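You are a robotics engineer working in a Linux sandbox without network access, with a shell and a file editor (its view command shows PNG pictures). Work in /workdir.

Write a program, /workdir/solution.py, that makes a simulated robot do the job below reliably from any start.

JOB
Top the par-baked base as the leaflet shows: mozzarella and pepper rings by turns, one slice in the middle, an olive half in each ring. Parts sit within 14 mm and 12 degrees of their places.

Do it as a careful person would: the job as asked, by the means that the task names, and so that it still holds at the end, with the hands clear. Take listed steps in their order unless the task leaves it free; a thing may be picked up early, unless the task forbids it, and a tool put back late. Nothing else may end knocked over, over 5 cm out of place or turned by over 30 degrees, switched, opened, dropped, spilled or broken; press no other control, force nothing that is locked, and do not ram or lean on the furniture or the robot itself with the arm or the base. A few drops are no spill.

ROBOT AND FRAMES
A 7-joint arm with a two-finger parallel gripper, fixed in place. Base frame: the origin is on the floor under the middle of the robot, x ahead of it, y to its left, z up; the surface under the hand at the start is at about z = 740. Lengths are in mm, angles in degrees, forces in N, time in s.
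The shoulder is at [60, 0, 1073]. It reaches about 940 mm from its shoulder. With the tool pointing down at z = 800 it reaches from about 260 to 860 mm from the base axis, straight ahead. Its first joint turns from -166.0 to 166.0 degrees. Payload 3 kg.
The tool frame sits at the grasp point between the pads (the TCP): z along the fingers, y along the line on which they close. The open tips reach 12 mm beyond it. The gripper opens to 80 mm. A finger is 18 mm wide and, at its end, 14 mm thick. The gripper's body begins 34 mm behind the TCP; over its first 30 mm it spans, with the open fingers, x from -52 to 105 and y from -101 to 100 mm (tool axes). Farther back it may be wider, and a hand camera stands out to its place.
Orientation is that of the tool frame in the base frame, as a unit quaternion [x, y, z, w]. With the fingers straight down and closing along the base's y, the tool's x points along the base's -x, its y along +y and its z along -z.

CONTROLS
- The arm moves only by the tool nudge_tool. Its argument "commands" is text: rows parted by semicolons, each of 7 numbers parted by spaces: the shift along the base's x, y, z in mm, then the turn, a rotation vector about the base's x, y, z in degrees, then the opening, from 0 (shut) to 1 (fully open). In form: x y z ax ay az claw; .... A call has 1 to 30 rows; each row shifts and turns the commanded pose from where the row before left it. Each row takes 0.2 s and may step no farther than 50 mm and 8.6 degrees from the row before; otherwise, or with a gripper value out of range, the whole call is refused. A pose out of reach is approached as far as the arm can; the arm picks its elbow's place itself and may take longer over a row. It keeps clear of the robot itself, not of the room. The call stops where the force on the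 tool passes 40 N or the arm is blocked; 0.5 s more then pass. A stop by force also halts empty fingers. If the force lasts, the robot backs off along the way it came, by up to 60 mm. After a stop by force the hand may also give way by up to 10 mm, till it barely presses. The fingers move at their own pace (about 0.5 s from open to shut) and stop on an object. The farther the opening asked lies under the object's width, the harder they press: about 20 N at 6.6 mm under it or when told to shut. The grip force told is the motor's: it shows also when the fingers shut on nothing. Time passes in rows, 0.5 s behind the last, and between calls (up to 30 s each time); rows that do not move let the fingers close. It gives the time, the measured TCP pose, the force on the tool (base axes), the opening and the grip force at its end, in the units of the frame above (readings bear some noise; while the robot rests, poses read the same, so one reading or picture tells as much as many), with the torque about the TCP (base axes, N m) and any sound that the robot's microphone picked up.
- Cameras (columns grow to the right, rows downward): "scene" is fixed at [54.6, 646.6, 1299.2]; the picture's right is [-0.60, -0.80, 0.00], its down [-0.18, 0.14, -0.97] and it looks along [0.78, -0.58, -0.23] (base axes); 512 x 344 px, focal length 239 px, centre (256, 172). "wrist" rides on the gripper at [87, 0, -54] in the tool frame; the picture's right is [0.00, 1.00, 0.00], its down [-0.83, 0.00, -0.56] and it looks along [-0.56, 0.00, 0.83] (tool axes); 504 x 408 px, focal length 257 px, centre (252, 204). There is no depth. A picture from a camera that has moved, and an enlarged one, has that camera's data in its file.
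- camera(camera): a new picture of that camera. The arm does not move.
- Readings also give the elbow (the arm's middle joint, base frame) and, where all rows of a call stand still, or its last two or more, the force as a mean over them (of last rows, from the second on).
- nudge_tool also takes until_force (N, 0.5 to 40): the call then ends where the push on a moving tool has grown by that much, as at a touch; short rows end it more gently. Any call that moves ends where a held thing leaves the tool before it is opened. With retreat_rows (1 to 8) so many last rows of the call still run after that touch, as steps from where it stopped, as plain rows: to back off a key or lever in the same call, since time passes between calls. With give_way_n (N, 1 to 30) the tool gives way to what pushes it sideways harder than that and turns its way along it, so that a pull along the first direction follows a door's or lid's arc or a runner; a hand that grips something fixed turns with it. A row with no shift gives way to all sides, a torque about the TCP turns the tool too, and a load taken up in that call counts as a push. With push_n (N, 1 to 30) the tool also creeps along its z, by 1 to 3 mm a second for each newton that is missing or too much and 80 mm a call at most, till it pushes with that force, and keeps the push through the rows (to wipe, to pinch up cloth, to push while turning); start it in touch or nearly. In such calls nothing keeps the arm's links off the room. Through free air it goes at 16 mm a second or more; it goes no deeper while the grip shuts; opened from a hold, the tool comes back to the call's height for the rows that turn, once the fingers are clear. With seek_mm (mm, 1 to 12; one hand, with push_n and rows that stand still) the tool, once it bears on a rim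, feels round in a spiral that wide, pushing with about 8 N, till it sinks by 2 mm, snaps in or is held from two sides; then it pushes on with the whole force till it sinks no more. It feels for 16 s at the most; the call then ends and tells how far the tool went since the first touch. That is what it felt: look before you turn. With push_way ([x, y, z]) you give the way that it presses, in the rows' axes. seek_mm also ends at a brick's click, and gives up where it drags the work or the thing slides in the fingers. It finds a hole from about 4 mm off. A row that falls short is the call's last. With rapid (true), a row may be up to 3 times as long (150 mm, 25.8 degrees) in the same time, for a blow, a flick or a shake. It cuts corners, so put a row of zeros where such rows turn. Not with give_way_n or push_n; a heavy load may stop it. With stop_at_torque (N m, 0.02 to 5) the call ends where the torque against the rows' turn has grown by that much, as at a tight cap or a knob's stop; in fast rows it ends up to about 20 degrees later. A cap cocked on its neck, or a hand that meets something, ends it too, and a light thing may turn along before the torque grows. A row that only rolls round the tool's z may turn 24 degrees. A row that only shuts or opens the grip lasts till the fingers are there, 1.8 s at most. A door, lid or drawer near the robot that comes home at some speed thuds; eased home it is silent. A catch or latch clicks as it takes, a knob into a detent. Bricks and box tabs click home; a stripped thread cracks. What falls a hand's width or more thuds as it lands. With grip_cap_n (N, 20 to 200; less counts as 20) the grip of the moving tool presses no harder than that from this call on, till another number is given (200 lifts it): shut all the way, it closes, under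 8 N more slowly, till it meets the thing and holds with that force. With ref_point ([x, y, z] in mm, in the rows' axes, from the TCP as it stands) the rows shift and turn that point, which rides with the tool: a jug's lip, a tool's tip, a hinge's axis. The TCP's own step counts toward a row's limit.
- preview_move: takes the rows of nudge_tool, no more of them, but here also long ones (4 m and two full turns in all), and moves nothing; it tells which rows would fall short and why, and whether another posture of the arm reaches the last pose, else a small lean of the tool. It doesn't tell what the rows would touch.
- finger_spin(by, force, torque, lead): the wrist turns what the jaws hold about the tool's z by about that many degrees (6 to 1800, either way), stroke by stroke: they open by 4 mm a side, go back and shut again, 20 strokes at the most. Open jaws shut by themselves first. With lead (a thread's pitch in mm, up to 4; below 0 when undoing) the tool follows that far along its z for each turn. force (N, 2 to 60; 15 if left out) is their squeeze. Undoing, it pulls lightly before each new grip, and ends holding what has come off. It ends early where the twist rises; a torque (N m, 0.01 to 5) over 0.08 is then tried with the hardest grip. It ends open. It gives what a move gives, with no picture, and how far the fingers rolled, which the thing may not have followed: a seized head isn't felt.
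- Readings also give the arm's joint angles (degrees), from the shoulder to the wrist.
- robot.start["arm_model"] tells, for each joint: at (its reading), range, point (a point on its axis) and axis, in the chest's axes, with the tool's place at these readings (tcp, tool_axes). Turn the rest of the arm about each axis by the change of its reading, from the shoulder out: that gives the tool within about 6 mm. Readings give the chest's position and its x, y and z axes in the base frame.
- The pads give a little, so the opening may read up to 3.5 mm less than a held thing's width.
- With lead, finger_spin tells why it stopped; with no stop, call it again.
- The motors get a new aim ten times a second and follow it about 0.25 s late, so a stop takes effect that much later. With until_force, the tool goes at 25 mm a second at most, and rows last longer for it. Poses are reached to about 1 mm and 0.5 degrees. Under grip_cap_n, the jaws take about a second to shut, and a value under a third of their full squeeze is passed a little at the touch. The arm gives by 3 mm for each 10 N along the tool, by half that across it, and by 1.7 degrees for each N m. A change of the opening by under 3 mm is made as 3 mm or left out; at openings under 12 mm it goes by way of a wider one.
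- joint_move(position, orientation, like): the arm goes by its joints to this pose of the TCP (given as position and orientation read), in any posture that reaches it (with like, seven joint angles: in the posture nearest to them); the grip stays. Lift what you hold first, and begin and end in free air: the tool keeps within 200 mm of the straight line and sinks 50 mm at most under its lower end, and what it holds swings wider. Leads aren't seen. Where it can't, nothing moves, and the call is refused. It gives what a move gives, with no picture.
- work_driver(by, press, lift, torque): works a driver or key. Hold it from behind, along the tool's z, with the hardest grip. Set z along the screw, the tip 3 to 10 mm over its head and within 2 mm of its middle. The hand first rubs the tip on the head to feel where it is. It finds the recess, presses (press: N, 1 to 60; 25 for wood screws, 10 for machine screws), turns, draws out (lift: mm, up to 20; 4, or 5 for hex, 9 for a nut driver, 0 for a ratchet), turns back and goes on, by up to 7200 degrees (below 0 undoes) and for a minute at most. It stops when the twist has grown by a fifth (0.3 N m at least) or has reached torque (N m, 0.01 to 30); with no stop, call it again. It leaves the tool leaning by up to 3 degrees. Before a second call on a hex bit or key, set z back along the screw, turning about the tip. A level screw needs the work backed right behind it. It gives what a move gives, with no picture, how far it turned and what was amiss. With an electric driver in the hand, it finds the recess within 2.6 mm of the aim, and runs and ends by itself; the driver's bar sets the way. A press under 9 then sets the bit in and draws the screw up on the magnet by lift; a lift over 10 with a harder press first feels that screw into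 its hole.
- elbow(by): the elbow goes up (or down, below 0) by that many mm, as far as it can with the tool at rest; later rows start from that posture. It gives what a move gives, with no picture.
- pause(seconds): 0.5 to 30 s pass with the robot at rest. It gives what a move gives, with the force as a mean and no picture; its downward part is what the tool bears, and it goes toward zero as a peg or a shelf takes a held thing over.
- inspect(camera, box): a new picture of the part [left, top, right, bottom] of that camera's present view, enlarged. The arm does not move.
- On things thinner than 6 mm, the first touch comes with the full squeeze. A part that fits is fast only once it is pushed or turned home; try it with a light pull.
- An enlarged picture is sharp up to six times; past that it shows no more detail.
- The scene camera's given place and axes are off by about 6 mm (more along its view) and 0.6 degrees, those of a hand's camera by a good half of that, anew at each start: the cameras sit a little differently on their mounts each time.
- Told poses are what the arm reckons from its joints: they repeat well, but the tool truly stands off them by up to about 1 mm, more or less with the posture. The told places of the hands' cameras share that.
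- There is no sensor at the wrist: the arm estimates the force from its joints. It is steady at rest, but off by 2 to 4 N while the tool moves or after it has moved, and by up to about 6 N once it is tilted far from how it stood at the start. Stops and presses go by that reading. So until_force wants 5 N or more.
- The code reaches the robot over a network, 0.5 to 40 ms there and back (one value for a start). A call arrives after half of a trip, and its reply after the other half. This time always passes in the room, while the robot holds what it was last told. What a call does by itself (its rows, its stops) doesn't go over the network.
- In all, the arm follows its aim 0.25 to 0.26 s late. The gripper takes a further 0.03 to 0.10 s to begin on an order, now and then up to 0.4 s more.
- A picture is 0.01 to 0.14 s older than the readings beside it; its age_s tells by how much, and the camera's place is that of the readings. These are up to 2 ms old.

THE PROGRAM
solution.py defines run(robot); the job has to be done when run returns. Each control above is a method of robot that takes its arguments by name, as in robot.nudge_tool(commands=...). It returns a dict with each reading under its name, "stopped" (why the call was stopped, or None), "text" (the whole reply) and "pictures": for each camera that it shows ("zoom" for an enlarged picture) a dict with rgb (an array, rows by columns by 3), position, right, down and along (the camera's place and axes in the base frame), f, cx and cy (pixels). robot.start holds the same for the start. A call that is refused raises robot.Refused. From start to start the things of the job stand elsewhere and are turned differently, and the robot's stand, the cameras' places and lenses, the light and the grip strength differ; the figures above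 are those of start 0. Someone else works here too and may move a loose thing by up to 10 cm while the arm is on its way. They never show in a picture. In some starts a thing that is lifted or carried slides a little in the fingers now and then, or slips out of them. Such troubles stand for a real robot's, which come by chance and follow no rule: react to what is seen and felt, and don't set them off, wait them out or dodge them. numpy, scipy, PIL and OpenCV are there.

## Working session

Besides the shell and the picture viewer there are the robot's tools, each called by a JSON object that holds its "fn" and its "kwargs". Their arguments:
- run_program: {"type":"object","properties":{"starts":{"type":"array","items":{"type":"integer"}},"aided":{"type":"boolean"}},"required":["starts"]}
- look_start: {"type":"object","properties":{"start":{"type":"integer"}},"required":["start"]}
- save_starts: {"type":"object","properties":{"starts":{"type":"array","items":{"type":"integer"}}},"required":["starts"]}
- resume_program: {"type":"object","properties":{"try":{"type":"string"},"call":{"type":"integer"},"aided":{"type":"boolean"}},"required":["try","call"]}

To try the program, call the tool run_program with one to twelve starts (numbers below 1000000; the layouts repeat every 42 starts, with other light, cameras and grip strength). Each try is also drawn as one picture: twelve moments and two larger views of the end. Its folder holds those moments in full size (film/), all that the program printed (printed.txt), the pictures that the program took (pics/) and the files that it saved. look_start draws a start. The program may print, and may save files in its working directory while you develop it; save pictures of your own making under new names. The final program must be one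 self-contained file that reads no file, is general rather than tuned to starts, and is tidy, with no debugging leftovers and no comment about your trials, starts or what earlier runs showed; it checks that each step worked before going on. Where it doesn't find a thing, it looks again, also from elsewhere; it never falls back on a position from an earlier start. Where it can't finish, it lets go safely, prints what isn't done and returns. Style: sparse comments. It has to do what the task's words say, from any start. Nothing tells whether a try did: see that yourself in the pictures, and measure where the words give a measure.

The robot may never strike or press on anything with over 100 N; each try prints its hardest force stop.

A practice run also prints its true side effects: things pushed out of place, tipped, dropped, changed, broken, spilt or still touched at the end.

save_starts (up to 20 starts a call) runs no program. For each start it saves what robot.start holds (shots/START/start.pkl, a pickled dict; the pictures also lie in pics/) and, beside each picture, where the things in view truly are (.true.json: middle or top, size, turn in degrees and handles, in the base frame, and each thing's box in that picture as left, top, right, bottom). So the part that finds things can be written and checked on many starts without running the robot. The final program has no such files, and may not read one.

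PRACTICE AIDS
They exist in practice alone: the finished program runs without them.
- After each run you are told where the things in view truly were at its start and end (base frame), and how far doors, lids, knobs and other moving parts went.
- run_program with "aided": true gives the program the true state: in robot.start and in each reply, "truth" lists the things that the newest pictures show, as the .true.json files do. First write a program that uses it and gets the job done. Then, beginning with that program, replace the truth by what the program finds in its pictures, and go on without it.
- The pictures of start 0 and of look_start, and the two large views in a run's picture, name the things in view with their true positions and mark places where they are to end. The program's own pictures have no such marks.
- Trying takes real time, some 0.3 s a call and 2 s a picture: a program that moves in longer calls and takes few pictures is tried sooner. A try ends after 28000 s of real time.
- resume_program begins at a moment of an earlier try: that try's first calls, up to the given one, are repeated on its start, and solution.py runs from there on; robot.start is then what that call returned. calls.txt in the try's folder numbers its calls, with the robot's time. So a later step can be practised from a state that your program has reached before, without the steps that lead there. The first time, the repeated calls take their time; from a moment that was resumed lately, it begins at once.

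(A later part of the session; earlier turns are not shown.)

```bash
cd /workdir; cat src/b_world.py
```

```text
def grid(centre, yaw, half_x, half_y, pitch):
    """Level points round centre; rows run along yaw, columns to its left."""
    x, y = (np.arange(-int(half / pitch), int(half / pitch) + 1) * pitch for half in (half_x, half_y))
    return centre + x[:, None, None] * heading(float(yaw)) + y[None, :, None] * heading(yaw + 90.0)


def area_mean(image, mask):
    """Mean of the image's known values under the mask at every place, and the share that is known."""
    known, kernel = np.isfinite(image).astype(np.float32), (mask / mask.sum()).astype(np.float32)
    total, share = (cv2.filter2D(a, -1, kernel, borderType=cv2.BORDER_CONSTANT)
                    for a in (np.nan_to_num(image).astype(np.float32), known))
    return total / np.maximum(share, 1e-3), share


def find_base(view):
    """The sauce disc, wherever within reach it is, or None."""
    points = grid(UP * SAUCE, 0.0, 1050, 1050, 5)
    red = np.clip((view.read(redness, points) - 0.2) / 0.15, 0, 1)
    red[(points - view.origin) @ view.axes[:, 2] < 30] = np.nan
    r = np.linalg.norm(grid(np.zeros(3), 0.0, 150, 150, 5), axis=-1)
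    inside, share = area_mean(red, r < SAUCE_RADIUS - 5)
    outside, _ = area_mean(red, (r > SAUCE_RADIUS + 12) & (r < 150))
    rating = (inside - 1.5 * outside) * np.sqrt(np.clip(share, 0, 1)) * (np.hypot(*points.T[:2]).T < 900)
    best = np.unravel_index(np.argmax(rating), rating.shape)
    if rating[best] < 0.35:
        return None
    return fit_base(view, Thing(BASE, points[best]))


def fit_base(view, base):
    return fit(view, base, (25, 10, 6, 5), 96, slack=3.0, anchor=0.05)


def find_leaflet(view, base):
    """The direction in which the leaflet stands behind the base, and a point on its foot, or None."""
    centre, best = base.pos * [1, 1, 0] + UP * (TABLE + 1), (0.015, None, None)
    for yaw in azimuth(base.pos) + np.arange(-35, 35.1, 1.0):
        strip = view.read(greyness, grid(centre + 200 * heading(yaw), yaw, 56, 160, 2))
        rise = np.clip(np.nan_to_num(strip[3:] - strip[:-3]), -0.12, 0.12)
        rise = (rise.mean(axis=1) - 0.3 * rise.std(axis=1)) * np.linspace(1, 0.7, len(rise))
        if rise.max() > best[0]:
            best = (rise.max(), yaw, 147.0 + 2 * np.argmax(rise))
    _, yaw, distance = best
    if yaw is None:
        return None
    across = np.arange(-170, 171, 4.0)
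    for reach in (8, 3):
        points = centre + distance * heading(yaw) + across[:, None] * heading(yaw + 90)
        toward = view.project(points - heading(yaw)) - view.project(points)
        px = np.linalg.norm(toward, axis=1)
        offset, height, _ = find_edges(view, greyness, view.project(points), toward / px[:, None], reach, 1.5)
        line = least_squares(lambda k: (k[0] + k[1] * across / 100 - offset / px) * (height > 0.05),
                             [0.0, 0.0], loss="soft_l1", f_scale=0.5).x
        distance, yaw = distance - line[0], yaw + np.degrees(line[1] / 100)
    return yaw, centre + distance * heading(yaw)


def fit_tray(view, tray, reaches=(10, 7, 5.5), anchor=0.0):
    return fit(view, tray, reaches, 160, slack=1.0, anchor=anchor)


def find_tray(view, centre, yaw):
    """The tray that lies near centre, turned roughly by yaw, or None."""
    x, y, _ = np.abs(grid(np.zeros(3), 0.0, 150, 111, 3)).transpose(2, 0, 1)
    depth = np.maximum(x - TRAY_HALF[0], y - TRAY_HALF[1])
    found = []
    for kind in TRAYS:
        best = (-np.inf,)
        for angle in yaw + np.arange(-40, 41, 4.0):
            points = grid(centre * [1, 1, 0] + UP * TRAY_RIM, angle, 290, 250, 3)
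            score = view.read(kind.score, points)
            score = np.clip(score - np.nanmedian(score), -2 * kind.contrast, 5 * kind.contrast)
            inside, share = area_mean(score, (depth < -1) & (depth > -14))
            rating = (inside - area_mean(score, (depth > 1) & (depth < 12))[0]) * (share > 0.5) * share
            at = np.unravel_index(np.argmax(rating), rating.shape)
            best = max(best, (rating[at], angle, tuple(points[at][:2])))
        found.append(fit_tray(view, Thing(kind, np.array([*best[2], TABLE]), best[1])))
    white, black = found
    tray = black if black.match > 0.7 or black.match > white.match else white
    return tray if tray.match > 0.5 else None


def box_distance(points, tray, corner):
    over = np.abs(tray.local(points)[..., :2]) - TRAY_HALF + corner
    return np.linalg.norm(np.maximum(over, 0), axis=-1) + np.minimum(over.max(axis=-1), 0) - corner


def near_end(tray):
    """The direction along the tray toward the robot."""
    return tray.yaw + 180 * (heading(tray.yaw) @ tray.pos > 0)


def shift(things, motion):
    for thing in things:
        thing.pos = thing.pos + motion


def part_distance(points, part):
    x, y, _ = np.moveaxis(part.local(points), -1, 0)
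    r = np.hypot(x, y)
    if part.kind is RING:
        return np.abs(r - ring_radius(np.degrees(np.arctan2(y, x))) + 2.6) - 2.6
    if part.kind is OLIVE:
        return r - (r + 1e-5) / np.hypot(x / 11.5 + 1e-6, y / 9.0)
    return r - part.kind.radius


def spot_candidates(view, kind, points, pitch):
    """Points of the grid round which the score falls outward as it does at a part of this kind."""
    inner, outer, spread = {SLICE: (14, 30, 1), RING: (21, 35, 7), OLIVE: (5, 17, 5)}[kind]
    image = view.read(kind.score, points).astype(np.float32)
    known = np.isfinite(image)
    size = 2 * int(spread / pitch / 2 + 0.5) + 1
    high = cv2.dilate(np.where(known, image, np.float32(-9)), np.ones((size, size), np.uint8))
    low = np.where(known, image, np.float32(9))
    rating = np.zeros_like(image)
    for way in heading(np.arange(12) * 30.0)[:, :2]:
        fall = (np.roll(high, np.round(way * inner / pitch).astype(int), (0, 1))
                - np.roll(low, np.round(way * outer / pitch).astype(int), (0, 1)))
        rating += np.clip(fall / kind.contrast - 0.5, 0, 2) / 24
    rating = cv2.GaussianBlur(rating, (0, 0), 3 / pitch)
    size = 2 * int(0.7 * kind.radius / pitch) + 1
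    peaks = (rating > 0.42) & (rating >= cv2.dilate(rating, np.ones((size, size), np.uint8)))
    return points[peaks][np.argsort(-rating[peaks])[:16]]


def has_colour(view, part):
    """Whether the part's upper side has the colour of its kind."""
    kind = part.kind
    angles = np.arange(24) * 15.0
    radii = ring_radius(angles) - 2.5 if kind is RING else kind.radius * np.tile([0.2, 0.4, 0.55], 8)
    top = part.pos + (heading(angles) * radii[:, None] + UP * (kind.height - 2)) @ part.axes().T
    red, green = view.read(redness, top), view.read(greenness, top)
    if np.isfinite(red).sum() < 6:
        return False
    if kind is RING:
        return np.nanmedian(green) > 0.1
    if kind is SLICE:
        return np.nanpercentile(red, 75) < 0.22 and np.nanpercentile(green, 35) < 0.1
    dark = np.nanpercentile(view.read(darkness, top), 75) > np.nanpercentile(view.image(darkness)[::4], 10) + 0.6
    return np.nanmedian(red) < 0.3 and np.nanmedian(green) < 0.1 and (dark or part.side < 0)


def lies_under_ring(view, part):
    rim = part.pos + heading(np.arange(24) * 15.0) * 0.85 * part.kind.radius + UP * part.kind.height
    return part.kind is SLICE and np.mean(view.read(greenness, rim) > 0.15) > 0.15 and has_colour(view, part)


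class World:
    """What is known of the base, the leaflet, the trays and the toppings."""

    def __init__(self, base, facing, leaflet):
        self.base, self.facing, self.leaflet = base, facing, leaflet
        self.pattern_yaw = facing
        self.trays, self.parts = [], []

    def point(self, ahead, left):
        return self.base.pos + ahead * heading(self.facing) + left * heading(self.facing + 90)

    def solids(self, without=()):
        """The height of each solid's top, its middle and radius, and the signed distance from its footprint."""
        base = self.base.pos
        yield BOARD, base, BOARD_RADIUS, lambda p: spacing(p, base) - BOARD_RADIUS
        yield SAUCE, base, BASE_RADIUS, lambda p: spacing(p, base) - BASE_RADIUS
        yield CRUST, base, BASE_RADIUS, lambda p: np.maximum(
            spacing(p, base) - BASE_RADIUS, SAUCE_RADIUS - spacing(p, base))
        for tray in self.trays:
            if tray not in without:
                yield TRAY_FLOOR, tray.pos, 166, lambda p, t=tray: box_distance(p, t, 0)
                yield TRAY_RIM, tray.pos, 166, lambda p, t=tray: np.maximum(
                    box_distance(p, t, 0), -box_distance(p, t, TRAY_CORNER) - RIM_WIDTH)
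        for part in self.parts:
            if part not in without:
                top = part.pos[2] + part.kind.height + np.linalg.norm(part.slope) * part.kind.radius * 0.7
                yield top, part.pos, part.kind.radius, lambda p, t=part: part_distance(p, t)

    def load(self, tray):
        """The tray and the parts on it."""
        return [tray] + [part for part in self.parts if box_distance(part.pos, tray, 0) < 0]

    def heights(self, points, without=()):
        level = np.full(points.shape[:-1], TABLE)
        for top, middle, radius, distance in self.solids(without):
            if spacing(points, middle).min() < radius:
                level = np.where((distance(points) < 0) & (top > level), top, level)
        return level

    def leaflet_distance(self, points):
        d = (points - self.leaflet) @ turn(self.facing)
        return np.maximum(LEAFLET_LEAN * d[..., 2] - d[..., 0], np.abs(d[..., 1]) - LEAFLET_HALF_WIDTH)

    def clearance(self, points, without=(), gap=1.0, far=12.0):
        """Level distance of each point from what reaches up to within gap of it, told up to far."""
        room = np.where(points[..., 2] < TABLE + gap, -far, np.minimum(self.leaflet_distance(points), far))
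        for top, middle, radius, distance in self.solids(without):
            near = points[..., 2] < top + gap
            near[near] = spacing(points[near], middle) < radius + far
            room[near] = np.minimum(room[near], distance(points[near]))
        return room

    def settle(self, view, part, without=()):
        """The part moved along its line of sight to where it would come to rest."""
        kind = part.kind
        disc = grid(np.zeros(3), 0.0, kind.radius, kind.radius, kind.radius / 8).reshape(-1, 3)
        outer = spacing(disc, np.zeros(3)) / kind.radius
        foot = disc[(outer < (0.55 if kind is OLIVE else 0.82)) & (outer > (0.66 if kind is RING else -1))]
        middle = part.pos + UP * kind.height / 2

        def under(z):
            pos = view.at_height(middle, z + kind.height / 2) * [1, 1, 0]
            return pos + UP * z, self.heights(pos + foot, without)

        for z in (TRAY_FLOOR, SAUCE, TABLE, BOARD, SAUCE + SLICE.height):
            pos, level = under(z)
            if np.all(level == z):
                return replace(part, pos=pos, slope=np.zeros(3))
        slopes = grid(np.zeros(3), 0.0, 0.6, 0.6, 0.04).reshape(-1, 3)
        z = part.pos[2]
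        for _ in range(4):
            pos, level = under(z)
            rest = np.max(level - 0.85 * slopes @ foot.T, axis=1) + np.linalg.norm(slopes, axis=1)
            best = np.argmin(rest)
            z += 0.7 * (rest[best] - z)
        return replace(part, pos=under(z)[0], slope=slopes[best] * 0.85)

    def is_perched(self, part, without=()):
        """Whether the ground round the part is uneven, so that it may lie aslant."""
        circle = part.pos + 1.1 * part.kind.radius * heading(np.arange(12) * 30.0)
        return np.ptp(self.heights(circle, [part, *without])) > 0

    def is_ringed(self, part):
        return part.kind is OLIVE and any(p.kind is RING and spacing(p.pos, part.pos) < 16 for p in self.parts)

    def fit_resting(self, view, part, without):
        for _ in range(2):
            resting = self.settle(view, part, without)
            if abs(resting.pos[2] - part.pos[2]) < 0.5 and np.allclose(resting.slope, part.slope, atol=0.03):
                break
            part = fit(view, resting)
        return part

    def locate(self, view, part, without=()):
        """The part fitted to the picture and resting on what is under it."""
        found = fit(view, part)
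        steady = found.match > 0.6 * found.seen and spacing(found.pos, part.pos) < 3
        if part.measured and steady and self.is_perched(part):
            return found
        found.measured = False
        if found.match < 0.8 * found.seen and found.kind.period:
            found = fit_any_yaw(view, found)
        found = self.fit_resting(view, found, without)
        if 0.3 < found.match < 0.75 * found.seen and has_colour(view, found) and self.is_perched(found, without):
            for spot in found.pos + 0.3 * part.kind.radius * heading(np.arange(6) * 60.0):
                other = fit(view, self.settle(view, replace(found, pos=spot), without))
                found = max(found, self.fit_resting(view, other, without), key=lambda t: t.match)
        return found

    def hidden_by_leaflet(self, view, points):
        rays = view.origin + (points - view.origin) * np.array([0.5, 0.75, 0.9, 1.0])[:, None, None]
        return (self.leaflet_distance(rays) < 4).any(axis=0)

    def update(self, view, missing=None):
        """Takes in a picture: refines the known parts, forgets those that are gone and adds new ones.

        Parts of a kind that is missing are also looked for in heaps, where only half of their outline shows.
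        """
        for part in list(self.parts):
            self.review(view, part)
        points = grid(self.point(-50, 0), self.facing, 310, 560, 2)
        points[..., 2] = np.where(spacing(points, self.base.pos) < BASE_RADIUS + 5, SAUCE, TRAY_FLOOR) + 5
        in_view = np.isfinite(view.read(redness, points)) & (spacing(points, view.origin) < 1.8 * (
            view.origin[2] - points[..., 2]))
        if not in_view.any():
            return
        rows, columns = np.nonzero(in_view)
        points = points[rows.min():rows.max() + 1, columns.min():columns.max() + 1]
        for kind in (RING, SLICE, OLIVE):
            spots = spot_candidates(view, kind, points, 2)
            guesses = [Thing(kind, spot - UP * 5) for spot in spots[~self.hidden_by_leaflet(view, spots)]]
            for guess in guesses:
                if not self.is_known(view, guess, 9):
                    part = self.locate(view, fit(view, guess, (8, 4)))
                    self.admit(view, part, max(0.6, 0.72 * part.seen), 9)
            if kind is missing:
                self.sift(view, guesses)

    def sift(self, view, guesses):
        """Tries places round each guess for parts that overlap."""
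        for guess in guesses:
            shifts = heading(np.arange(8) * 45.0) * 0.6 * guess.kind.radius
            tries = [fit(view, replace(guess, pos=guess.pos + shift, yaw=30.0 * i), (10, 6, 3, 2))
                     for i, shift in enumerate(shifts)]
            for part in sorted(tries, key=lambda t: -t.match):
                if part.match > 0.35 and not self.is_known(view, part, 4.5):
                    self.admit(view, self.locate(view, part), 0.45 if guess.kind is SLICE else 0.55, 4.5)

    def admit(self, view, part, least_match, apart):
        if (part.match > least_match and abs(part.swell) < 0.8 + 0.5 / view.scale(part.pos)
                and has_colour(view, part) and not self.is_known(view, part, apart)):
            trace("   new", part.kind.name, part.pos.round(1), part.slope.round(2), "m%.2f sw%.1f" % (part.match, part.swell), apart) if CLOCK[0] > 45 else 0  #T
            self.parts.append(part)

    def is_known(self, view, found, within):
        return any(part.kind is found.kind and spacing(view.at_height(found.pos, part.pos[2]), part.pos) < within
                   for part in self.parts)

    def review(self, view, part):
        above = [p for p in self.parts if p.pos[2] >= part.pos[2] - 0.5]
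        drop, away = view.origin[2] - part.pos[2], spacing(view.origin, part.pos)
        if away > 1.8 * drop or np.isnan(view.read(redness, part.pos + UP * 5 + 5 * np.eye(3))).all():
            return
        found = self.locate(view, part, above)
        moved = spacing(found.pos, part.pos) > 2.5 + 0.01 * np.hypot(drop, away)
        if found.match > 0.55 and has_colour(view, found):
            if moved or found.doubt < 1.3 * part.doubt:
                vars(part).update(vars(found))
        elif (found.seen > 0.8 and away < 1.3 * drop and not lies_under_ring(view, part)
              and (moved or found.match < 0.3 or not has_colour(view, found))):
            trace("   gone", part.kind.name, part.pos.round(1), "m%.2f" % found.match, moved, has_colour(view, found))  #T
            self.parts.remove(part)

    def places(self, kind):
        """Where the leaflet wants the parts of a kind."""
        start = self.pattern_yaw + (45 if kind is SLICE else 0)
        spots = [self.base.pos + PATTERN_RADIUS * heading(start + 90.0 * k) for k in range(4)]
        return [Thing(kind, spot, self.pattern_yaw + 90, side=1) for spot in spots + [self.base.pos] * (kind is SLICE)]

    def occupant(self, place, shift, angle):
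        """The part that lies flat at a place, within that shift and angle, or None."""
        kind = place.kind
        return next((part for part in self.parts if part.kind is kind and spacing(part.pos, place.pos) < shift
                     and abs(part.pos[2] - SAUCE) < 1 and np.isfinite(part.doubt) and part.upright
                     and (not kind.period or abs(wrap(part.yaw - place.yaw, kind.period)) < angle)), None)
```

```bash
cd /workdir; python3 zoom.py /tmp/z.png 4 049_start109:647.5:632,326,745:40 049_start109:655:632,326,745:40 049_start109:658:632,326,745:40 049_start109:662:632,326,745:40 049_start109:664.7:632,326,745:40 049_start109:668.3:632,326,745:40 049_start109:682.7:632,326,745:40 049_start109:783:632,326,745:40; cat zoom.py
```

```text
"""zoom.py out cols  run:t:x,y,z[:half_mm] ...  crops round a world point"""
import sys; sys.path.insert(0,'/workdir/dev')
from rp import *
from PIL import ImageDraw
tiles=[]
for a in sys.argv[3:]:
    f=a.split(':'); R=Run(f[0]); t=float(f[1]); p=nums(f[2]); h=float(f[3]) if len(f)>3 else 55
    v=R.view(t); c=v.project(p); r=h*v.scale(p)
    im=Image.fromarray(v.picture['rgb']).transform((300,300),Image.EXTENT,(c[0]-r,c[1]-r,c[0]+r,c[1]+r),Image.BICUBIC)
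    ImageDraw.Draw(im).text((3,3),'%s %.1f'%(f[0][-8:],min(R.P,key=lambda q:abs(q[0]-t))[0]),fill=(0,255,255)); tiles.append(im)
n=int(sys.argv[2]); out=Image.new('RGB',(300*n,300*((len(tiles)+n-1)//n)))
for i,im in enumerate(tiles): out.paste(im,(300*(i%n),300*(i//n)))
out.save(sys.argv[1])
```

View /tmp/z.png

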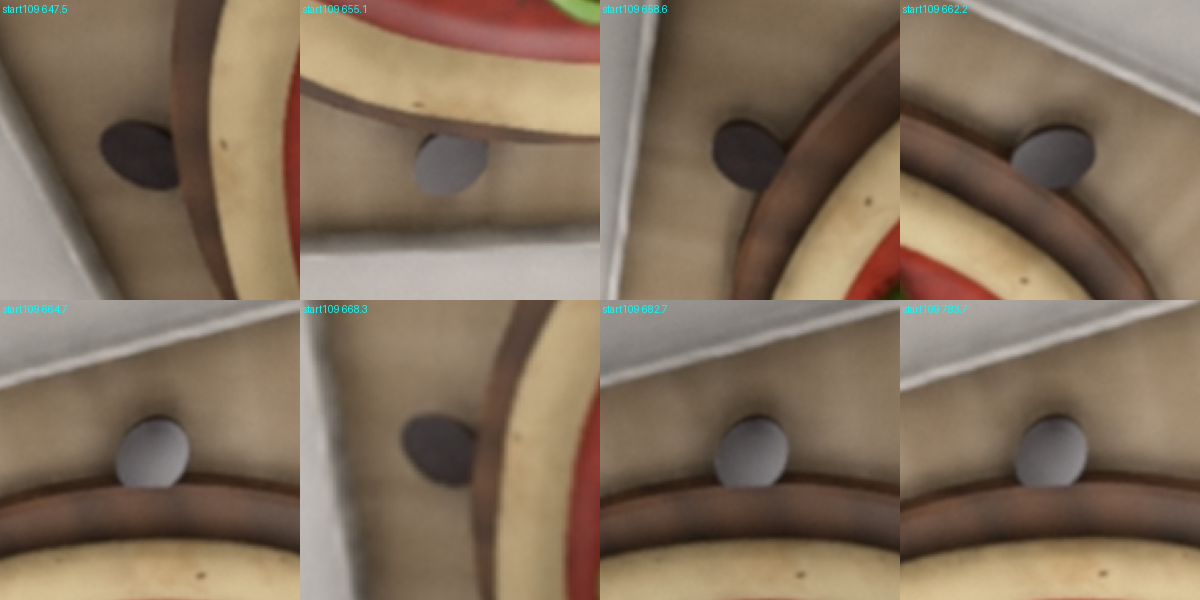

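```bash
cd /workdir; cat src/a_vision.py
```

```text
"""Tops a pizza base as its leaflet shows: slices, then pepper rings, then an olive half in each ring.

Lengths are in mm and angles in degrees, in the robot's base frame unless noted.
"""
import itertools
from dataclasses import dataclass, field, replace

import cv2
import numpy as np
from scipy.ndimage import gaussian_filter1d, map_coordinates
from scipy.optimize import least_squares
from scipy.spatial.transform import Rotation

TABLE = 740.0
TRAY_FLOOR, TRAY_RIM = TABLE + 4, TABLE + 11
BOARD, SAUCE, CRUST = TABLE + 12, TABLE + 19, TABLE + 27
BOARD_RADIUS, BASE_RADIUS, SAUCE_RADIUS = 142.0, 130.0, 112.0
TRAY_HALF, TRAY_CORNER, RIM_WIDTH = np.array([135.0, 95.0]), 16.0, 3.5
LEAFLET_HALF_WIDTH, LEAFLET_LEAN = 255.0, 0.58
PATTERN_RADIUS = 76.0
UP = np.array([0.0, 0.0, 1.0])


def heading(angle):
    angle = np.radians(angle)
    return np.stack([np.cos(angle), np.sin(angle), 0 * angle], -1)


def azimuth(p):
    return float(np.degrees(np.arctan2(p[1], p[0])))


def wrap(angle, period=360.0):
    return (angle + period / 2) % period - period / 2


def spacing(a, b):
    return np.hypot(a[..., 0] - b[..., 0], a[..., 1] - b[..., 1])


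def turn(yaw):
    return np.stack([heading(yaw), heading(yaw + 90.0), UP], -1)


def lathe(a, b, profile, count=48):
    ring = heading(np.arange(count) * 360.0 / count) * [a, b, 0]
    return np.concatenate([ring * scale + UP * z for scale, z in profile])


def ring_radius(angle):
    """Outer radius of a pepper ring, a rounded square with a corner at angle 0."""
    side = np.abs(heading(angle + 45.0)[..., :2])
    return 22.7 / np.sum(side ** 3.3, -1) ** (1 / 3.3)


def ring_hull():
    angles = np.arange(48) * 7.5
    rim = heading(angles) * ring_radius(angles)[:, None]
    return np.concatenate([rim * scale + UP * z for scale, z in ((0.965, 2.2), (0.99, 7.4))])


def tray_hull():
    arcs = heading(np.arange(36) * 10.0 + 5)
    return arcs * TRAY_CORNER + np.sign(arcs) * [*(TRAY_HALF - TRAY_CORNER), 0] + UP * (TRAY_RIM - TABLE - 1)


def greenness(r, g, b):
    return (2 * g - r - b) / (r + g + b + 30)


def darkness(r, g, b):
    return -np.log(np.maximum(r, g) + 12)


def greyness(r, g, b):
    return np.log((b + 8) / (r + 8))


def paleness(r, g, b):
    return np.log(b + 12) + 1.5 * greyness(r, g, b)


def blackness(r, g, b):
    high = np.maximum(r, g)
    return darkness(r, g, b) - 1.2 * (high - np.minimum(np.minimum(r, g), b)) / (high + 20)


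def redness(r, g, b):
    return (r - g - 0.5 * np.maximum(g - b, 0)) / (r + 20)


@dataclass(frozen=True, eq=False)
class Kind:
    """A sort of thing: its hull as it shows, a colour score that is higher inside it, and its symmetry."""
    name: str
    radius: float
    height: float
    hull: np.ndarray
    score: object
    contrast: float
    period: float = 0.0


DOME = [(1, 0)] + [(abs(np.cos(a)) ** 1.15, 3.5 + 6.7 * np.sin(a)) for a in np.radians(np.arange(0, 91, 10))]
SLICE = Kind("mozzarella slice", 23, 10, lathe(23.1, 23.1, [(1, 1.6), (1, 8)]), paleness, 0.11)
RING = Kind("pepper ring", 26, 9, ring_hull(), greenness, 0.08, 90.0)
OLIVE = Kind("olive half", 11.5, 10, lathe(10.95, 8.35, DOME), blackness, 0.2, 180.0)
TRAYS = (Kind("white tray", 135, 11, tray_hull(), greyness, 0.06, 180.0),
         Kind("black tray", 135, 11, tray_hull(), darkness, 0.14, 180.0))
BASE = Kind("base", SAUCE_RADIUS, 0, lathe(SAUCE_RADIUS, SAUCE_RADIUS, [(1, 1.5)], 96), redness, 0.1)
TOPPINGS = (SLICE, RING, OLIVE)


@dataclass(eq=False)
class Thing:
    """A thing whose underside's middle is at pos and rises by slope (mm per mm along x and y).

    Height and slope follow from what it rests on, unless they were measured.
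    An olive's side is 1 if its dome is up, -1 if it is down and 0 if that is not known.
    """
    kind: Kind
    pos: np.ndarray
    yaw: float = 0.0
    slope: np.ndarray = field(default_factory=lambda: np.zeros(3))
    seen: float = 0.0
    match: float = 0.0
    swell: float = 0.0
    doubt: float = np.inf
    measured: bool = False
    side: int = 0

    @property
    def upright(self):
        return self.side > 0 or self.kind is not OLIVE

    def axes(self):
        steepness = np.linalg.norm(self.slope) + 1e-9
        lean = np.cross(self.slope, UP) * np.arctan(steepness) / steepness
        return Rotation.from_rotvec(lean).as_matrix() @ turn(self.yaw)

    def local(self, points):
        return (points - self.pos) @ turn(self.yaw)


class View:
    """A picture with its camera, corrected by mount (a shift in mm and a turn in degrees, camera axes)."""

    def __init__(self, picture, mount=np.zeros(6), hidden_by=()):
        self.picture, self.hidden_by = picture, hidden_by
        told = np.array([picture["right"], picture["down"], picture["along"]], float).T
        self.origin = np.array(picture["position"], float) + told @ mount[:3]
        self.axes = told @ Rotation.from_rotvec(mount[3:], degrees=True).as_matrix()
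        self.f = float(picture["f"])
        self.centre = np.array([picture["cx"], picture["cy"]], float) - 0.5
        self.scores = {}

    def project(self, points):
        d = (points - self.origin) @ self.axes
        return self.centre + self.f * d[..., :2] / np.maximum(d[..., 2:], 1.0)

    def scale(self, point):
        return self.f / max((point - self.origin) @ self.axes[:, 2], 1.0)

    def at_height(self, point, z):
        ray = point - self.origin
        return self.origin + ray * (z - self.origin[2]) / ray[2]

    def image(self, score):
        if score not in self.scores:
            rgb = cv2.GaussianBlur(np.asarray(self.picture["rgb"], np.float32), (0, 0), 0.6)
            image = score(*cv2.split(rgb)).astype(np.float32)
            for solid in self.hidden_by:
                cv2.fillConvexPoly(image, cv2.convexHull(self.project(solid).round().astype(np.int32)), np.nan)
            self.scores[score] = image
        return self.scores[score]

    def sample(self, score, pixels):
        """The score at these pixels; NaN outside the picture and behind the fingers."""
        return map_coordinates(self.image(score), [pixels[..., 1], pixels[..., 0]], order=1, cval=np.nan)

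    def read(self, score, points):
        return self.sample(score, self.project(points))


def outline(view, thing, count):
    """Evenly spaced points on the thing's silhouette, and their outward normals in the picture."""
    hull = thing.kind.hull if thing.side >= 0 else thing.kind.hull * [1, 1, -1] + UP * thing.kind.height
    points = thing.pos + hull @ thing.axes().T
    level = view.origin + (points - view.origin) * (
        (thing.pos[2] - view.origin[2]) / (points[:, 2:] - view.origin[2]))
    order = cv2.convexHull(level[:, :2].astype(np.float32), returnPoints=False)[:, 0]
    order = np.append(order, order[0])
    length = np.append(0, np.cumsum(spacing(level[order[1:]], level[order[:-1]])))

    def along(values, shift=0.0):
        at = (np.arange(count) + shift) * length[-1] / count % length[-1]
        return np.stack([np.interp(at, length, column) for column in values[order].T], -1)

    tangent = view.project(along(level, 0.5)) - view.project(along(level, -0.5))
    normal = tangent[:, ::-1] * [1, -1] / np.maximum(np.linalg.norm(tangent, axis=1, keepdims=True), 1e-6)
    if np.sum(normal * (view.project(along(level)) - view.project(thing.pos))) < 0:
        normal = -normal
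    return along(points), normal


def find_edges(view, score, pixels, normal, reach, width):
    """Offset and height of the strongest falling edge along each normal, and whether the spot is in sight."""
    steps = np.arange(-int(4 * reach / width) - 12, int(4 * reach / width) + 13) * width / 4
    profile = view.sample(score, pixels[:, None] + steps[:, None] * normal[:, None])
    profile = gaussian_filter1d(profile, 2.0, axis=1, truncate=2.0, mode="nearest")
    fall, steps = profile[:, :-8] - profile[:, 8:], steps[4:-4]
    in_sight = np.isfinite(fall[:, len(steps) // 2])
    fall = np.nan_to_num(fall)
    peak = (fall >= np.roll(fall, 1, 1)) & (fall >= np.roll(fall, -1, 1)) & (np.abs(steps) <= reach + width / 2)
    best = np.argmax(fall * peak / (1 + 0.5 * (steps / reach) ** 2), axis=1)
    return steps[best], (fall * peak)[np.arange(len(best)), best], in_sight


def compare(view, thing, reach, count):
    """The silhouette against the picture's edges, point by point and in mm.

    Gives what each change (shifts, tips, turn, swell) does there, the miss, a pixel's size, and what shows.
    """
    points, normal = outline(view, thing, count)
    pixels, levers = view.project(points), (points - thing.pos) / thing.kind.radius
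    motions = np.stack(np.broadcast_arrays(*np.eye(3), levers[:, :1] * UP - levers[:, 2:] * heading(0.0),
                                           levers[:, 1:2] * UP - levers[:, 2:] * heading(90.0),
                                           np.cross(thing.axes()[:, 2], levers)))
    gains = np.sum((view.project(points + motions) - pixels) * normal, axis=-1)
    scale = float(np.median(np.clip(np.hypot(*gains[:2]), 0.2, None)))
    offset, height, in_sight = find_edges(
        view, thing.kind.score, pixels, normal, max(reach * scale, 1.5), max(1.3, 0.5 * scale))
    return (np.vstack([gains / scale, np.ones(count)]).T, offset / scale, np.full(count, 1 / scale),
            in_sight, in_sight & (height > thing.kind.contrast))


def fit(view, thing, reaches=(6, 3, 2, 1.5), count=64, slack=0.6, anchor=0.0, more_views=()):
    """Shifts and turns the thing until its silhouette lies on the edges in the picture.

    Edges may be off by slack. The anchor holds it back in the directions that the picture leaves open.
    With more views its height and slope are fitted too.
    """
    kind, start = thing.kind, thing
    thing = replace(thing, swell=0.0)
    stiffness = np.diag([0.02 + anchor] * 2 + [0.1 if more_views else 1e9] * 3
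                        + [0.002 + anchor if kind.period else 1e9, 1.5])
    for reach in reaches:
        rows, miss, pixel, in_sight, strong = map(
            np.concatenate, zip(*(compare(v, thing, reach, count) for v in (view, *more_views))))
        limit = slack + 0.5 * pixel.mean()
        moved = np.array([*(thing.pos - start.pos), 0, 0, np.radians(thing.yaw - start.yaw) * kind.radius, 0])
        step = np.append(np.zeros(6), thing.swell)
        for spread in np.geomspace(max(reach, limit), limit * 0.7, 5):
            weight = strong / (1 + ((miss - rows @ step) / spread) ** 2) ** 2
            step = np.linalg.solve((rows.T * weight) @ rows + stiffness, (rows.T * weight) @ miss - anchor * moved)
        good = strong & (np.abs(miss - rows @ step) < limit)
        thing = replace(thing, pos=thing.pos + [*step[:2], 0], yaw=thing.yaw + np.degrees(step[5] / kind.radius),
                        swell=step[6], seen=in_sight.mean(), match=good.mean())
        if more_views:
            thing.pos[2] += step[2]
            thing.slope = np.clip(thing.slope + np.append(step[3:5], 0) / kind.radius, -1.5, 1.5)
    return replace(thing, doubt=np.linalg.norm(thing.pos - view.origin) ** 2 / (
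        view.origin[2] - thing.pos[2]) / max(thing.match, 0.05) ** 2 / np.sqrt(view.f))


def triangulate(views, part):
    """The pose on which views from several sides agree, whatever the part rests on."""
    slopes = [part.slope, *(0.5 * heading(np.arange(4) * 90.0) + part.slope)]
    yaws = part.yaw + np.arange(0, part.kind.period or 1, 45 if part.kind is RING else 60)
    return max((fit(views[0], replace(part, slope=slope, yaw=yaw, measured=True), (10, 8, 6, 4, 3, 2, 1.5),
                    more_views=views[1:]) for slope in slopes for yaw in yaws), key=lambda t: t.match)


def fit_any_yaw(view, thing):
    turns = np.arange(0, thing.kind.period or 1, 45 if thing.kind is OLIVE else 30)
    return max((fit(view, replace(thing, yaw=thing.yaw + t)) for t in turns), key=lambda t: t.match)
```

```bash
cd /workdir; cat src/c_arm.py src/d_plan.py
```

```text
CLOCK = [0.0]  #T
def trace(*a): open("trace.txt", "a").write("%5.1f " % CLOCK[0] + " ".join(map(str, a)) + "\n")  #T
SHOULDER = np.array([60.0, 0.0, 1073.0])
MAX_STRETCH = 714.0
YAW_RANGE = (-105.0, 192.0)
CAMERA, CAMERA_ALONG = np.array([87.0, 0.0, -54.0]), np.array([-0.56, 0.0, 0.83])
TIP, FINGER_HALF_WIDTH, FINGER_THICKNESS, FULL_OPENING = 12.3, 9.0, 14.0, 80.0
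HAND = np.array([*itertools.product((-52, 0, 40), np.linspace(-101, 101, 13), (-34, -75)),
                 *itertools.product((70, 105), (-25, 0, 25), (-36, -90))], float)


def attitude(yaw, tilt):
    """Tool axes for fingers that point down and lean by tilt toward yaw; they close across that direction."""
    angles = np.stack(np.broadcast_arrays(yaw, 180.0 - np.asarray(tilt)), -1)
    return Rotation.from_euler("ZY", angles, degrees=True).as_matrix()


def placed(points, position, axes):
    return position[..., None, :] + points @ np.swapaxes(axes, -1, -2)


def stretch(position, axes):
    """Distance from the shoulder to the wrist joint."""
    along = axes[..., 2]
    d = position - 207 * along - SHOULDER
    axial = np.sum(d * along, -1)
    return np.hypot(axial, np.linalg.norm(d - axial[..., None] * along, axis=-1) - 88)


def wrist_angle(yaw, position):
    return yaw - np.degrees(np.arctan2(position[..., 1], position[..., 0]))


class Arm:
    def __init__(self, robot):
        self.robot = robot
        self.opening = FULL_OPENING
        self.keep_out = None
        self.sag = 0.0
        self.take(robot.start)

    def take(self, reading):
        self.reading = reading
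        CLOCK[0] = reading["time"]  #T
        self.position = np.array(reading["position"], float) - UP * self.sag
        self.axes = Rotation.from_quat(reading["orientation"]).as_matrix()
        middle = azimuth(self.position) + np.mean(YAW_RANGE)
        self.yaw = middle + wrap(azimuth(self.axes[:, 1]) - 90 - middle)
        self.tilt = float(np.degrees(np.arctan2(self.axes[:, 2] @ heading(self.yaw), -self.axes[2, 2])))

    def allow_for(self, sag):
        """From now on the tool is taken to stand that much lower than the arm tells."""
        self.sag = sag
        self.take(self.reading)

    def fingers(self):
        """Convex pieces that cover the fingers."""
        tip = list(itertools.product((-10.5, 10.5), (-0.3, 16), (-10, 13.3)))
        link = [*itertools.product((-11, 11), (6, 19), (-6,)), *itertools.product((-14, 14), (10, 32), (-36,))]
        return [placed((np.array(piece) + [0, self.reading["opening"] / 2, 0]) * [1, side, 1], self.position, self.axes)
                for piece in (tip, link) for side in (1, -1)]

    def send(self, steps, **options):
        claw = self.opening / FULL_OPENING
        rows = "; ".join(" ".join(f"{value:.4f}" for value in (*step, claw)) for step in steps)
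        self.take(self.robot.nudge_tool(commands=rows, **options))
        return self.reading["stopped"]

    def set_jaws(self, opening, **options):
        self.opening = opening
        self.send(np.zeros((2, 6)), **options)

    def path(self, position, yaw, tilt, step):
        """Rows that swing round the base to the pose, drawn in where it is out of reach or near the leaflet."""
        ends = [[np.hypot(*p[:2]), azimuth(p), p[2], y, t]
                for p, y, t in ((self.position, self.yaw, self.tilt), (position, yaw, tilt))]
        radius, bearing, z, yaws, tilts = np.linspace(*ends, 150).T.copy()
        axes = attitude(yaws, tilts)
        for _ in range(200):
            points = heading(bearing) * radius[:, None] + UP * z[:, None]
            too_far = stretch(points, axes) > MAX_STRETCH + 2
            if self.keep_out:
                too_far |= self.keep_out(placed(HAND, points, axes)).min(axis=1) < 2
            if not too_far.any():
                break
            radius[too_far] -= 1.5
        points[0] = self.position
        effort = np.maximum(np.linalg.norm(np.diff(points, axis=0), axis=1) / step,
                            np.hypot(np.diff(yaws), np.diff(tilts)) / 7.8)
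        effort = np.append(0, np.cumsum(effort + 1e-9))
        marks = np.linspace(0, effort[-1], int(np.ceil(effort[-1])) + 1)
        way = np.stack([np.interp(marks, effort, column) for column in (*points.T, yaws, tilts)], -1)
        turns = Rotation.from_matrix([self.axes, *attitude(way[1:, 3], way[1:, 4])])
        return np.hstack([np.diff(way[:, :3], axis=0), (turns[1:] * turns[:-1].inv()).as_rotvec(degrees=True)])

    def move(self, position, yaw=None, tilt=None, opening=None, step=45.0, **options):
        """Goes to the pose; returns why it was stopped, or None."""
        if opening is not None:
            self.opening = opening
        rows = self.path(position, self.yaw if yaw is None else yaw, self.tilt if tilt is None else tilt, step)
        rows = np.vstack([rows, np.zeros(6)])
        for first in range(0, len(rows), 30):
            stopped = self.send(rows[first:first + 30], **options)
            if stopped:
                trace("   STOP", stopped, self.position, position.round(1), self.reading["contact_force"])  #T
                return stopped
        return None

    def rise(self, z, step=25.0):
        """Goes straight up to that height, also through stops for a part that seems to have left the fingers."""
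        goal, yaw, tilt = self.position * [1, 1, 0] + UP * z, self.yaw, self.tilt
        for _ in range(3):
            if self.position[2] > z - 3 or not self.move(goal, yaw, tilt, step=step):
                return

    def aim(self, point, yaw, tilt, distance, opening=FULL_OPENING):
        """Puts the camera at that distance from the point, looking at it."""
        position = point - attitude(yaw, tilt) @ (CAMERA + distance * CAMERA_ALONG)
        yaw += np.clip(wrist_angle(yaw, position), *YAW_RANGE) - wrist_angle(yaw, position)
        self.move(position, yaw, tilt, opening)


TILTS = (0, -5, -10, -15, -20, -25, -30, -35, -40, 5, 10)
RIM_OPENING = 18.0
ROLLING_STROKE = np.array([[-20.5, 0, 2.0], [8.5, 0, 13.5], [34.5, 0, 14.3]])


@dataclass
class Grip:
    """A tool pose and the openings with which it takes a part."""
    position: np.ndarray
    yaw: float
    tilt: float
    wide: float
    shut: float
    cost: float


def finger_points(narrow, wide):
    """Points on both fingers, in tool axes, as they sweep between two openings."""
    narrow, wide = (np.asarray(opening, float)[..., None] / 2 for opening in (narrow, wide))
    face = [(x, share, 0, TIP) for x in np.linspace(-1, 1, 5) for share in np.linspace(0, 1, 5)]
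    flank = [(x, share, flare, z) for x in (-1, 1) for share in (0, 0.5, 1)
             for flare, z in ((0, 7), (0, 1), (3, -8), (12, -24))]
    x, share, flare, z = np.array(face + flank).T
    y = narrow + share * (wide + FINGER_THICKNESS + flare - narrow)
    finger = np.stack(np.broadcast_arrays(x * FINGER_HALF_WIDTH, y, z), -1)
    return np.concatenate([finger, finger * [1, -1, 1]], axis=-2)


def pose_cost(world, arm, position, yaw, tilt):
    """How awkward these tool poses are; infinite where the arm can't take them or the hand would touch something."""
    axes, wrist = attitude(yaw, tilt), wrist_angle(yaw, position)
    reach = stretch(position, axes)
    cost = 0.04 * np.maximum(reach - 695, 0) + 0.003 * np.abs(wrist - 20) + 0.002 * np.abs(yaw - arm.yaw)
    fine = (reach < MAX_STRETCH) & (wrist > YAW_RANGE[0]) & (wrist < YAW_RANGE[1])
    fine[fine] = world.clearance(placed(HAND, position[fine], axes[fine]), gap=3).min(axis=-1) > 5
    return np.where(fine, cost, np.inf)


def crowding(room, wanted):
    return np.where(room > 1.0, 4 * (np.maximum(wanted - room, 0) / wanted) ** 2, np.inf)


def holds(part):
    """Ways to take a part: yaw, shift along the pads, width there, wide and shut opening, and cost."""
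    if part.kind is SLICE:
        return [(yaw, 0, 46, wide, 43, cost)
                for yaw in np.arange(0, 180, 7.5) for wide, cost in ((57, 0), (53, 0.8))]
    if part.kind is RING:
        flats, corners = part.yaw + np.array([45, 135]), part.yaw + np.array([0, 90])
        return ([(yaw, along, 45.4, wide, 42, cost + abs(along) / 8) for yaw in flats
                 for along in (0, -4, 4, -8, 8) for wide, cost in ((58, 0), (53, 0.8))]
                + [(yaw, 0, 52, wide, 47.5, cost) for yaw in corners for wide, cost in ((62, 2.0), (58, 2.6))])
    ways = []
    for skew in np.arange(-75, 91, 7.5):
        width = 2 * np.hypot(*(heading(skew)[:2] * [9, 11.5]))
        ways += [(part.yaw + skew, along, width, width + extra, width - 4.2,
                  cost + abs(along) / 5 + 0.3 * (skew != 0) + abs(skew) / 60 + 0.5 * (abs(skew) > 16))
                 for along in (0, -2.5, 2.5) for extra, cost in ((10, 0), (6, 0.6))]
    return ways


def plan_grip(world, arm, part, shunned=(), without=()):
    """The best grip on a part whose fingers and hand are clear of everything else, or None."""
    tilts = TILTS if part.kind is not OLIVE or part.slope.any() else TILTS[:7]
    lifts = (2.0, 3.5) if not part.slope.any() else (0.0, 2.0, 3.5, 5.5)
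    yaw, along, width, wide, shut, cost, half_turns, tilt, lift = np.array(
        [(*way, *rest) for way in holds(part) for rest in itertools.product((-1, 0, 1), tilts, lifts)], float).T
    middle = azimuth(part.pos) + np.mean(YAW_RANGE)
    yaw = middle + wrap(yaw - middle, 180) + 180 * half_turns
    axes = attitude(yaw, tilt)
    level_tilt = tilt - np.degrees(np.arctan(heading(yaw) @ part.slope))
    lean = np.radians(level_tilt)
    corner = FINGER_HALF_WIDTH - np.minimum(FINGER_HALF_WIDTH, 1.7 / np.tan(np.abs(lean) + 1e-4))
    ahead = along - TIP * np.sin(lean) + np.sign(lean) * corner * np.cos(lean)
    above = lift + TIP * np.cos(lean) + FINGER_HALF_WIDTH * np.abs(np.sin(lean))
    plane = attitude(yaw, tilt - level_tilt)
    position = part.pos - plane[:, :, 0] * ahead[:, None] - plane[:, :, 2] * above[:, None]
    cost = (cost + np.abs(lift - 2) * 0.8 + np.abs(level_tilt) * (0.12 if part.kind is OLIVE else 0.035)
            + 0.05 * np.maximum(level_tilt, 0) + 12 * np.abs(heading(yaw + 90) @ part.slope))
    for bad_yaw in shunned:
        cost += 1.2 * (np.abs(wrap(yaw - bad_yaw, 180)) < 20)
    wrist = wrist_angle(yaw, position)
    live = np.flatnonzero((stretch(position, axes) < MAX_STRETCH) & (wrist > YAW_RANGE[0]) & (wrist < YAW_RANGE[1]))
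    best = None
    for batch in np.array_split(live[np.argsort(cost[live])], len(live) // 300 + 1):
        if not len(batch) or best and cost[batch[0]] > best.cost:
            break
        fingers = placed(finger_points(width[batch], wide[batch]), position[batch], axes[batch])
        total = (cost[batch] + crowding(world.clearance(fingers, [part, *without]).min(axis=1), 5.0)
                 + pose_cost(world, arm, position[batch], yaw[batch], tilt[batch]))
        i = batch[np.argmin(total)]
        if total.min() < (best.cost if best else np.inf):
            best = Grip(position[i], yaw[i], tilt[i], wide[i], shut[i], total.min())
    return best


@dataclass
class Held:
    """A part in the fingers: its place in tool axes, its yaw from the tool's, and the tilt that keeps it level."""
    kind: Kind
    offset: np.ndarray
    yaw: float
    level: float
    upright: bool
    grip: Grip

    @property
    def tilt(self):
        return float(np.clip(self.level, min(TILTS), max(TILTS)))

    def is_square(self):
        """Whether the pads lie on its flat sides, so that its yaw can be trusted."""
        return not self.kind.period or abs(wrap(self.yaw - 45 * (self.kind is RING), self.kind.period)) < 20

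    def is_askew(self):
        return not self.upright or not self.is_square() or abs(self.level - self.tilt) > 15

    def thing(self, arm):
        return Thing(self.kind, arm.position + arm.axes @ self.offset, arm.yaw + self.yaw,
                     heading(arm.yaw) * np.tan(np.radians(np.clip(arm.tilt - self.level, -70, 70))))


def plan_release(world, arm, held, place):
    """The tool's position and yaw that let the part down at the place from as low as the fingers can go, or None."""
    turns = np.arange(-180, 180, held.kind.period or 7.5)
    middle = azimuth(place.pos) + np.mean(YAW_RANGE)
    yaw, drop = np.array([*itertools.product(middle + wrap(place.yaw - held.yaw + turns - middle),
                                             np.arange(2.5, 19, 1.5))]).T
    tilt = np.full(len(yaw), held.tilt)
    axes = attitude(yaw, tilt)
    overhang = held.kind.radius * np.sin(np.radians(abs(held.level - held.tilt)))
    position = place.pos + UP * (drop[:, None] + overhang) - axes @ held.offset
    fingers = placed(finger_points(held.grip.shut, held.grip.wide + 2), position, axes)
    swings_round = (np.abs(yaw - arm.yaw) > 20) * (spacing(arm.position, place.pos) < 30)
    cost = (0.4 * drop + 4 * swings_round + crowding(world.clearance(fingers, gap=2.0).min(axis=1), 4.0)
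            + pose_cost(world, arm, position, yaw, tilt))
    best = np.argmin(cost)
    return (position[best], yaw[best]) if np.isfinite(cost[best]) else None


def plan_push(world, arm, part):
    """Start, end, yaw and tilt of a stroke of the shut fingers that slides a part into the open, or None.

    A ring is dragged from inside; other parts, and a ring that leans steeply, are pushed from behind.
    """
    kind, best = part.kind, (-10.0, None)
    steep = kind is not OLIVE and np.linalg.norm(part.slope) > 0.5
    dragged = kind is RING and not steep
    travel = np.linspace(0, 36, 8) if dragged else np.linspace(-12, 36 if steep else 14, 8) - kind.radius
    fingers = (finger_points(0, 0) - UP * TIP) * [1.2, 1.1, 1]
    middle = azimuth(part.pos) + np.mean(YAW_RANGE)
    for way in np.arange(0, 360, 15.0):
        ahead = part.pos + UP + heading(way) * np.linspace(0, kind.radius + 8, 5)[:, None]
        room = world.clearance(ahead, [part], 0, 60)
        if room[1:].min() <= min(room[0], kind.radius) or room[-1] < room[0] + 2:
            continue
        tips = part.pos + heading(way) * travel[:, None]
        top = part.pos[2] + kind.height - steep * 0.4 * kind.radius * heading(way) @ part.slope
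        yaws = (part.yaw + np.add.outer([45, 135, 225, 315], [0, -5, 5, -10, 10]).ravel() if dragged
                else way + np.array([0, 180]))
        for tilt, yaw in itertools.product(TILTS, middle + wrap(yaws - middle)):
            axes = attitude(yaw, tilt)
            position, rating = tips - TIP * axes[:, 2], room[-1] - room[0] - 0.2 * abs(tilt)
            if rating <= best[0] or stretch(position + UP * 8, axes).max() > MAX_STRETCH:
                continue
            swept = placed(fingers, tips, axes)
            lift = UP * np.max(np.maximum(world.heights(swept, [part]) + 1.3, part.pos[2] + 3) - swept[..., 2])
            swept, position = swept + lift, position + lift
            if swept[..., 2].min() < top - 1.2:
                gap = part_distance(swept[0, swept[0, :, 2] < top + 1], part).min()
                rating -= (8 * max(1 - gap, 0) + 99 * (gap < -0.2)
                           + pose_cost(world, arm, position, np.full(8, yaw), np.full(8, tilt)).max())
                best = max(best, (rating, (position[0], position[-1], yaw, tilt)), key=lambda b: b[0])
    return best[1]


def plan_roll(world, arm, part):
    """Positions and yaw of a rising stroke of the shut fingers that rolls an olive half over, or None."""
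    middle, best = azimuth(part.pos) + np.mean(YAW_RANGE), (np.inf, None)
    for way, half_turn in itertools.product((part.yaw - 90, part.yaw + 90), (0, 180)):
        stroke, yaw = part.pos + ROLLING_STROKE @ turn(way).T + UP * TIP, middle + wrap(way + half_turn - middle)
        lane = grid(part.pos + 8 * heading(way) + UP * 2, way, 40, 16, 4)
        cost = (crowding(world.clearance(lane, [part]).min(), 5.0)
                + pose_cost(world, arm, stroke, np.full(3, yaw), np.zeros(3)).max())
        best = min(best, (cost, (stroke, yaw)), key=lambda b: b[0])
    return best[1]


def plan_haul(world, arm, part, tray, limit):
    """The least slide of its tray toward the robot after which a part can be got at, or None."""
    load = world.load(tray)
    for distance in np.arange(50, limit + 1, 30):
        motion = distance * heading(near_end(tray))
        shift(load, motion)
        way = plan_grip(world, arm, part) or plan_push(world, arm, part)
        shift(load, -motion)
        if way:
            return motion
    return None


def plan_rim_grip(world, arm, tray):
    """A grip on the rim at the tray's near end, or None."""
    end, middle = near_end(tray), azimuth(tray.pos) + np.mean(YAW_RANGE)
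    yaws = middle + wrap(np.array([-90, 90]) + end - middle)
    across, yaw = np.array([*itertools.product(np.arange(-65, 66, 5), yaws)]).T
    position = (tray.pos + heading(end) * (TRAY_HALF[0] - RIM_WIDTH / 2) + heading(end + 90) * across[:, None]
                + UP * (TRAY_FLOOR - TABLE + 2 + TIP))
    fingers = placed(finger_points(RIM_WIDTH, RIM_OPENING), position, attitude(yaw, 0.0))
    cost = (np.abs(across) / 40 + crowding(world.clearance(fingers, [tray]).min(axis=1), 6.0)
            + pose_cost(world, arm, position, yaw, 0 * yaw))
    i = np.argmin(cost)
    return Grip(position[i], yaw[i], 0.0, RIM_OPENING, 0.0, cost[i]) if np.isfinite(cost[i]) else None


def tray_spots(world, margin):
    return np.concatenate([grid(tray.pos + UP * (TRAY_FLOOR - TABLE), tray.yaw, *(TRAY_HALF - margin), 10)
                           for tray in world.trays]).reshape(-1, 3)


def plan_probe(world, arm):
    """The tool's position and yaw at which the shut fingers touch a bare spot of a tray's floor, or None."""
    spots = tray_spots(world, 25)
    position, yaw = spots + UP * TIP, np.array([azimuth(spot) for spot in spots])
    room = world.clearance(spots + UP * 2, far=35)
    cost = np.where(room > 20, pose_cost(world, arm, position, yaw, 0 * yaw) - 0.5 * room
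                    + 0.01 * spacing(spots, world.base.pos), np.inf)
    best = np.argmin(cost)
    return (position[best], yaw[best]) if np.isfinite(cost[best]) else None


def spare_place(world, kind, yaw):
    """A free spot on a tray for a part that is in the way."""
    spots = tray_spots(world, 45)
    own = np.array([min(world.trays, key=lambda t: spacing(t.pos, s)).kind is TRAYS[kind is SLICE] for s in spots])
    rating = world.clearance(spots + UP * 2, far=60) + 15 * own - 0.08 * np.hypot(*spots.T[:2])
    return Thing(kind, spots[np.argmax(rating)], yaw)
```

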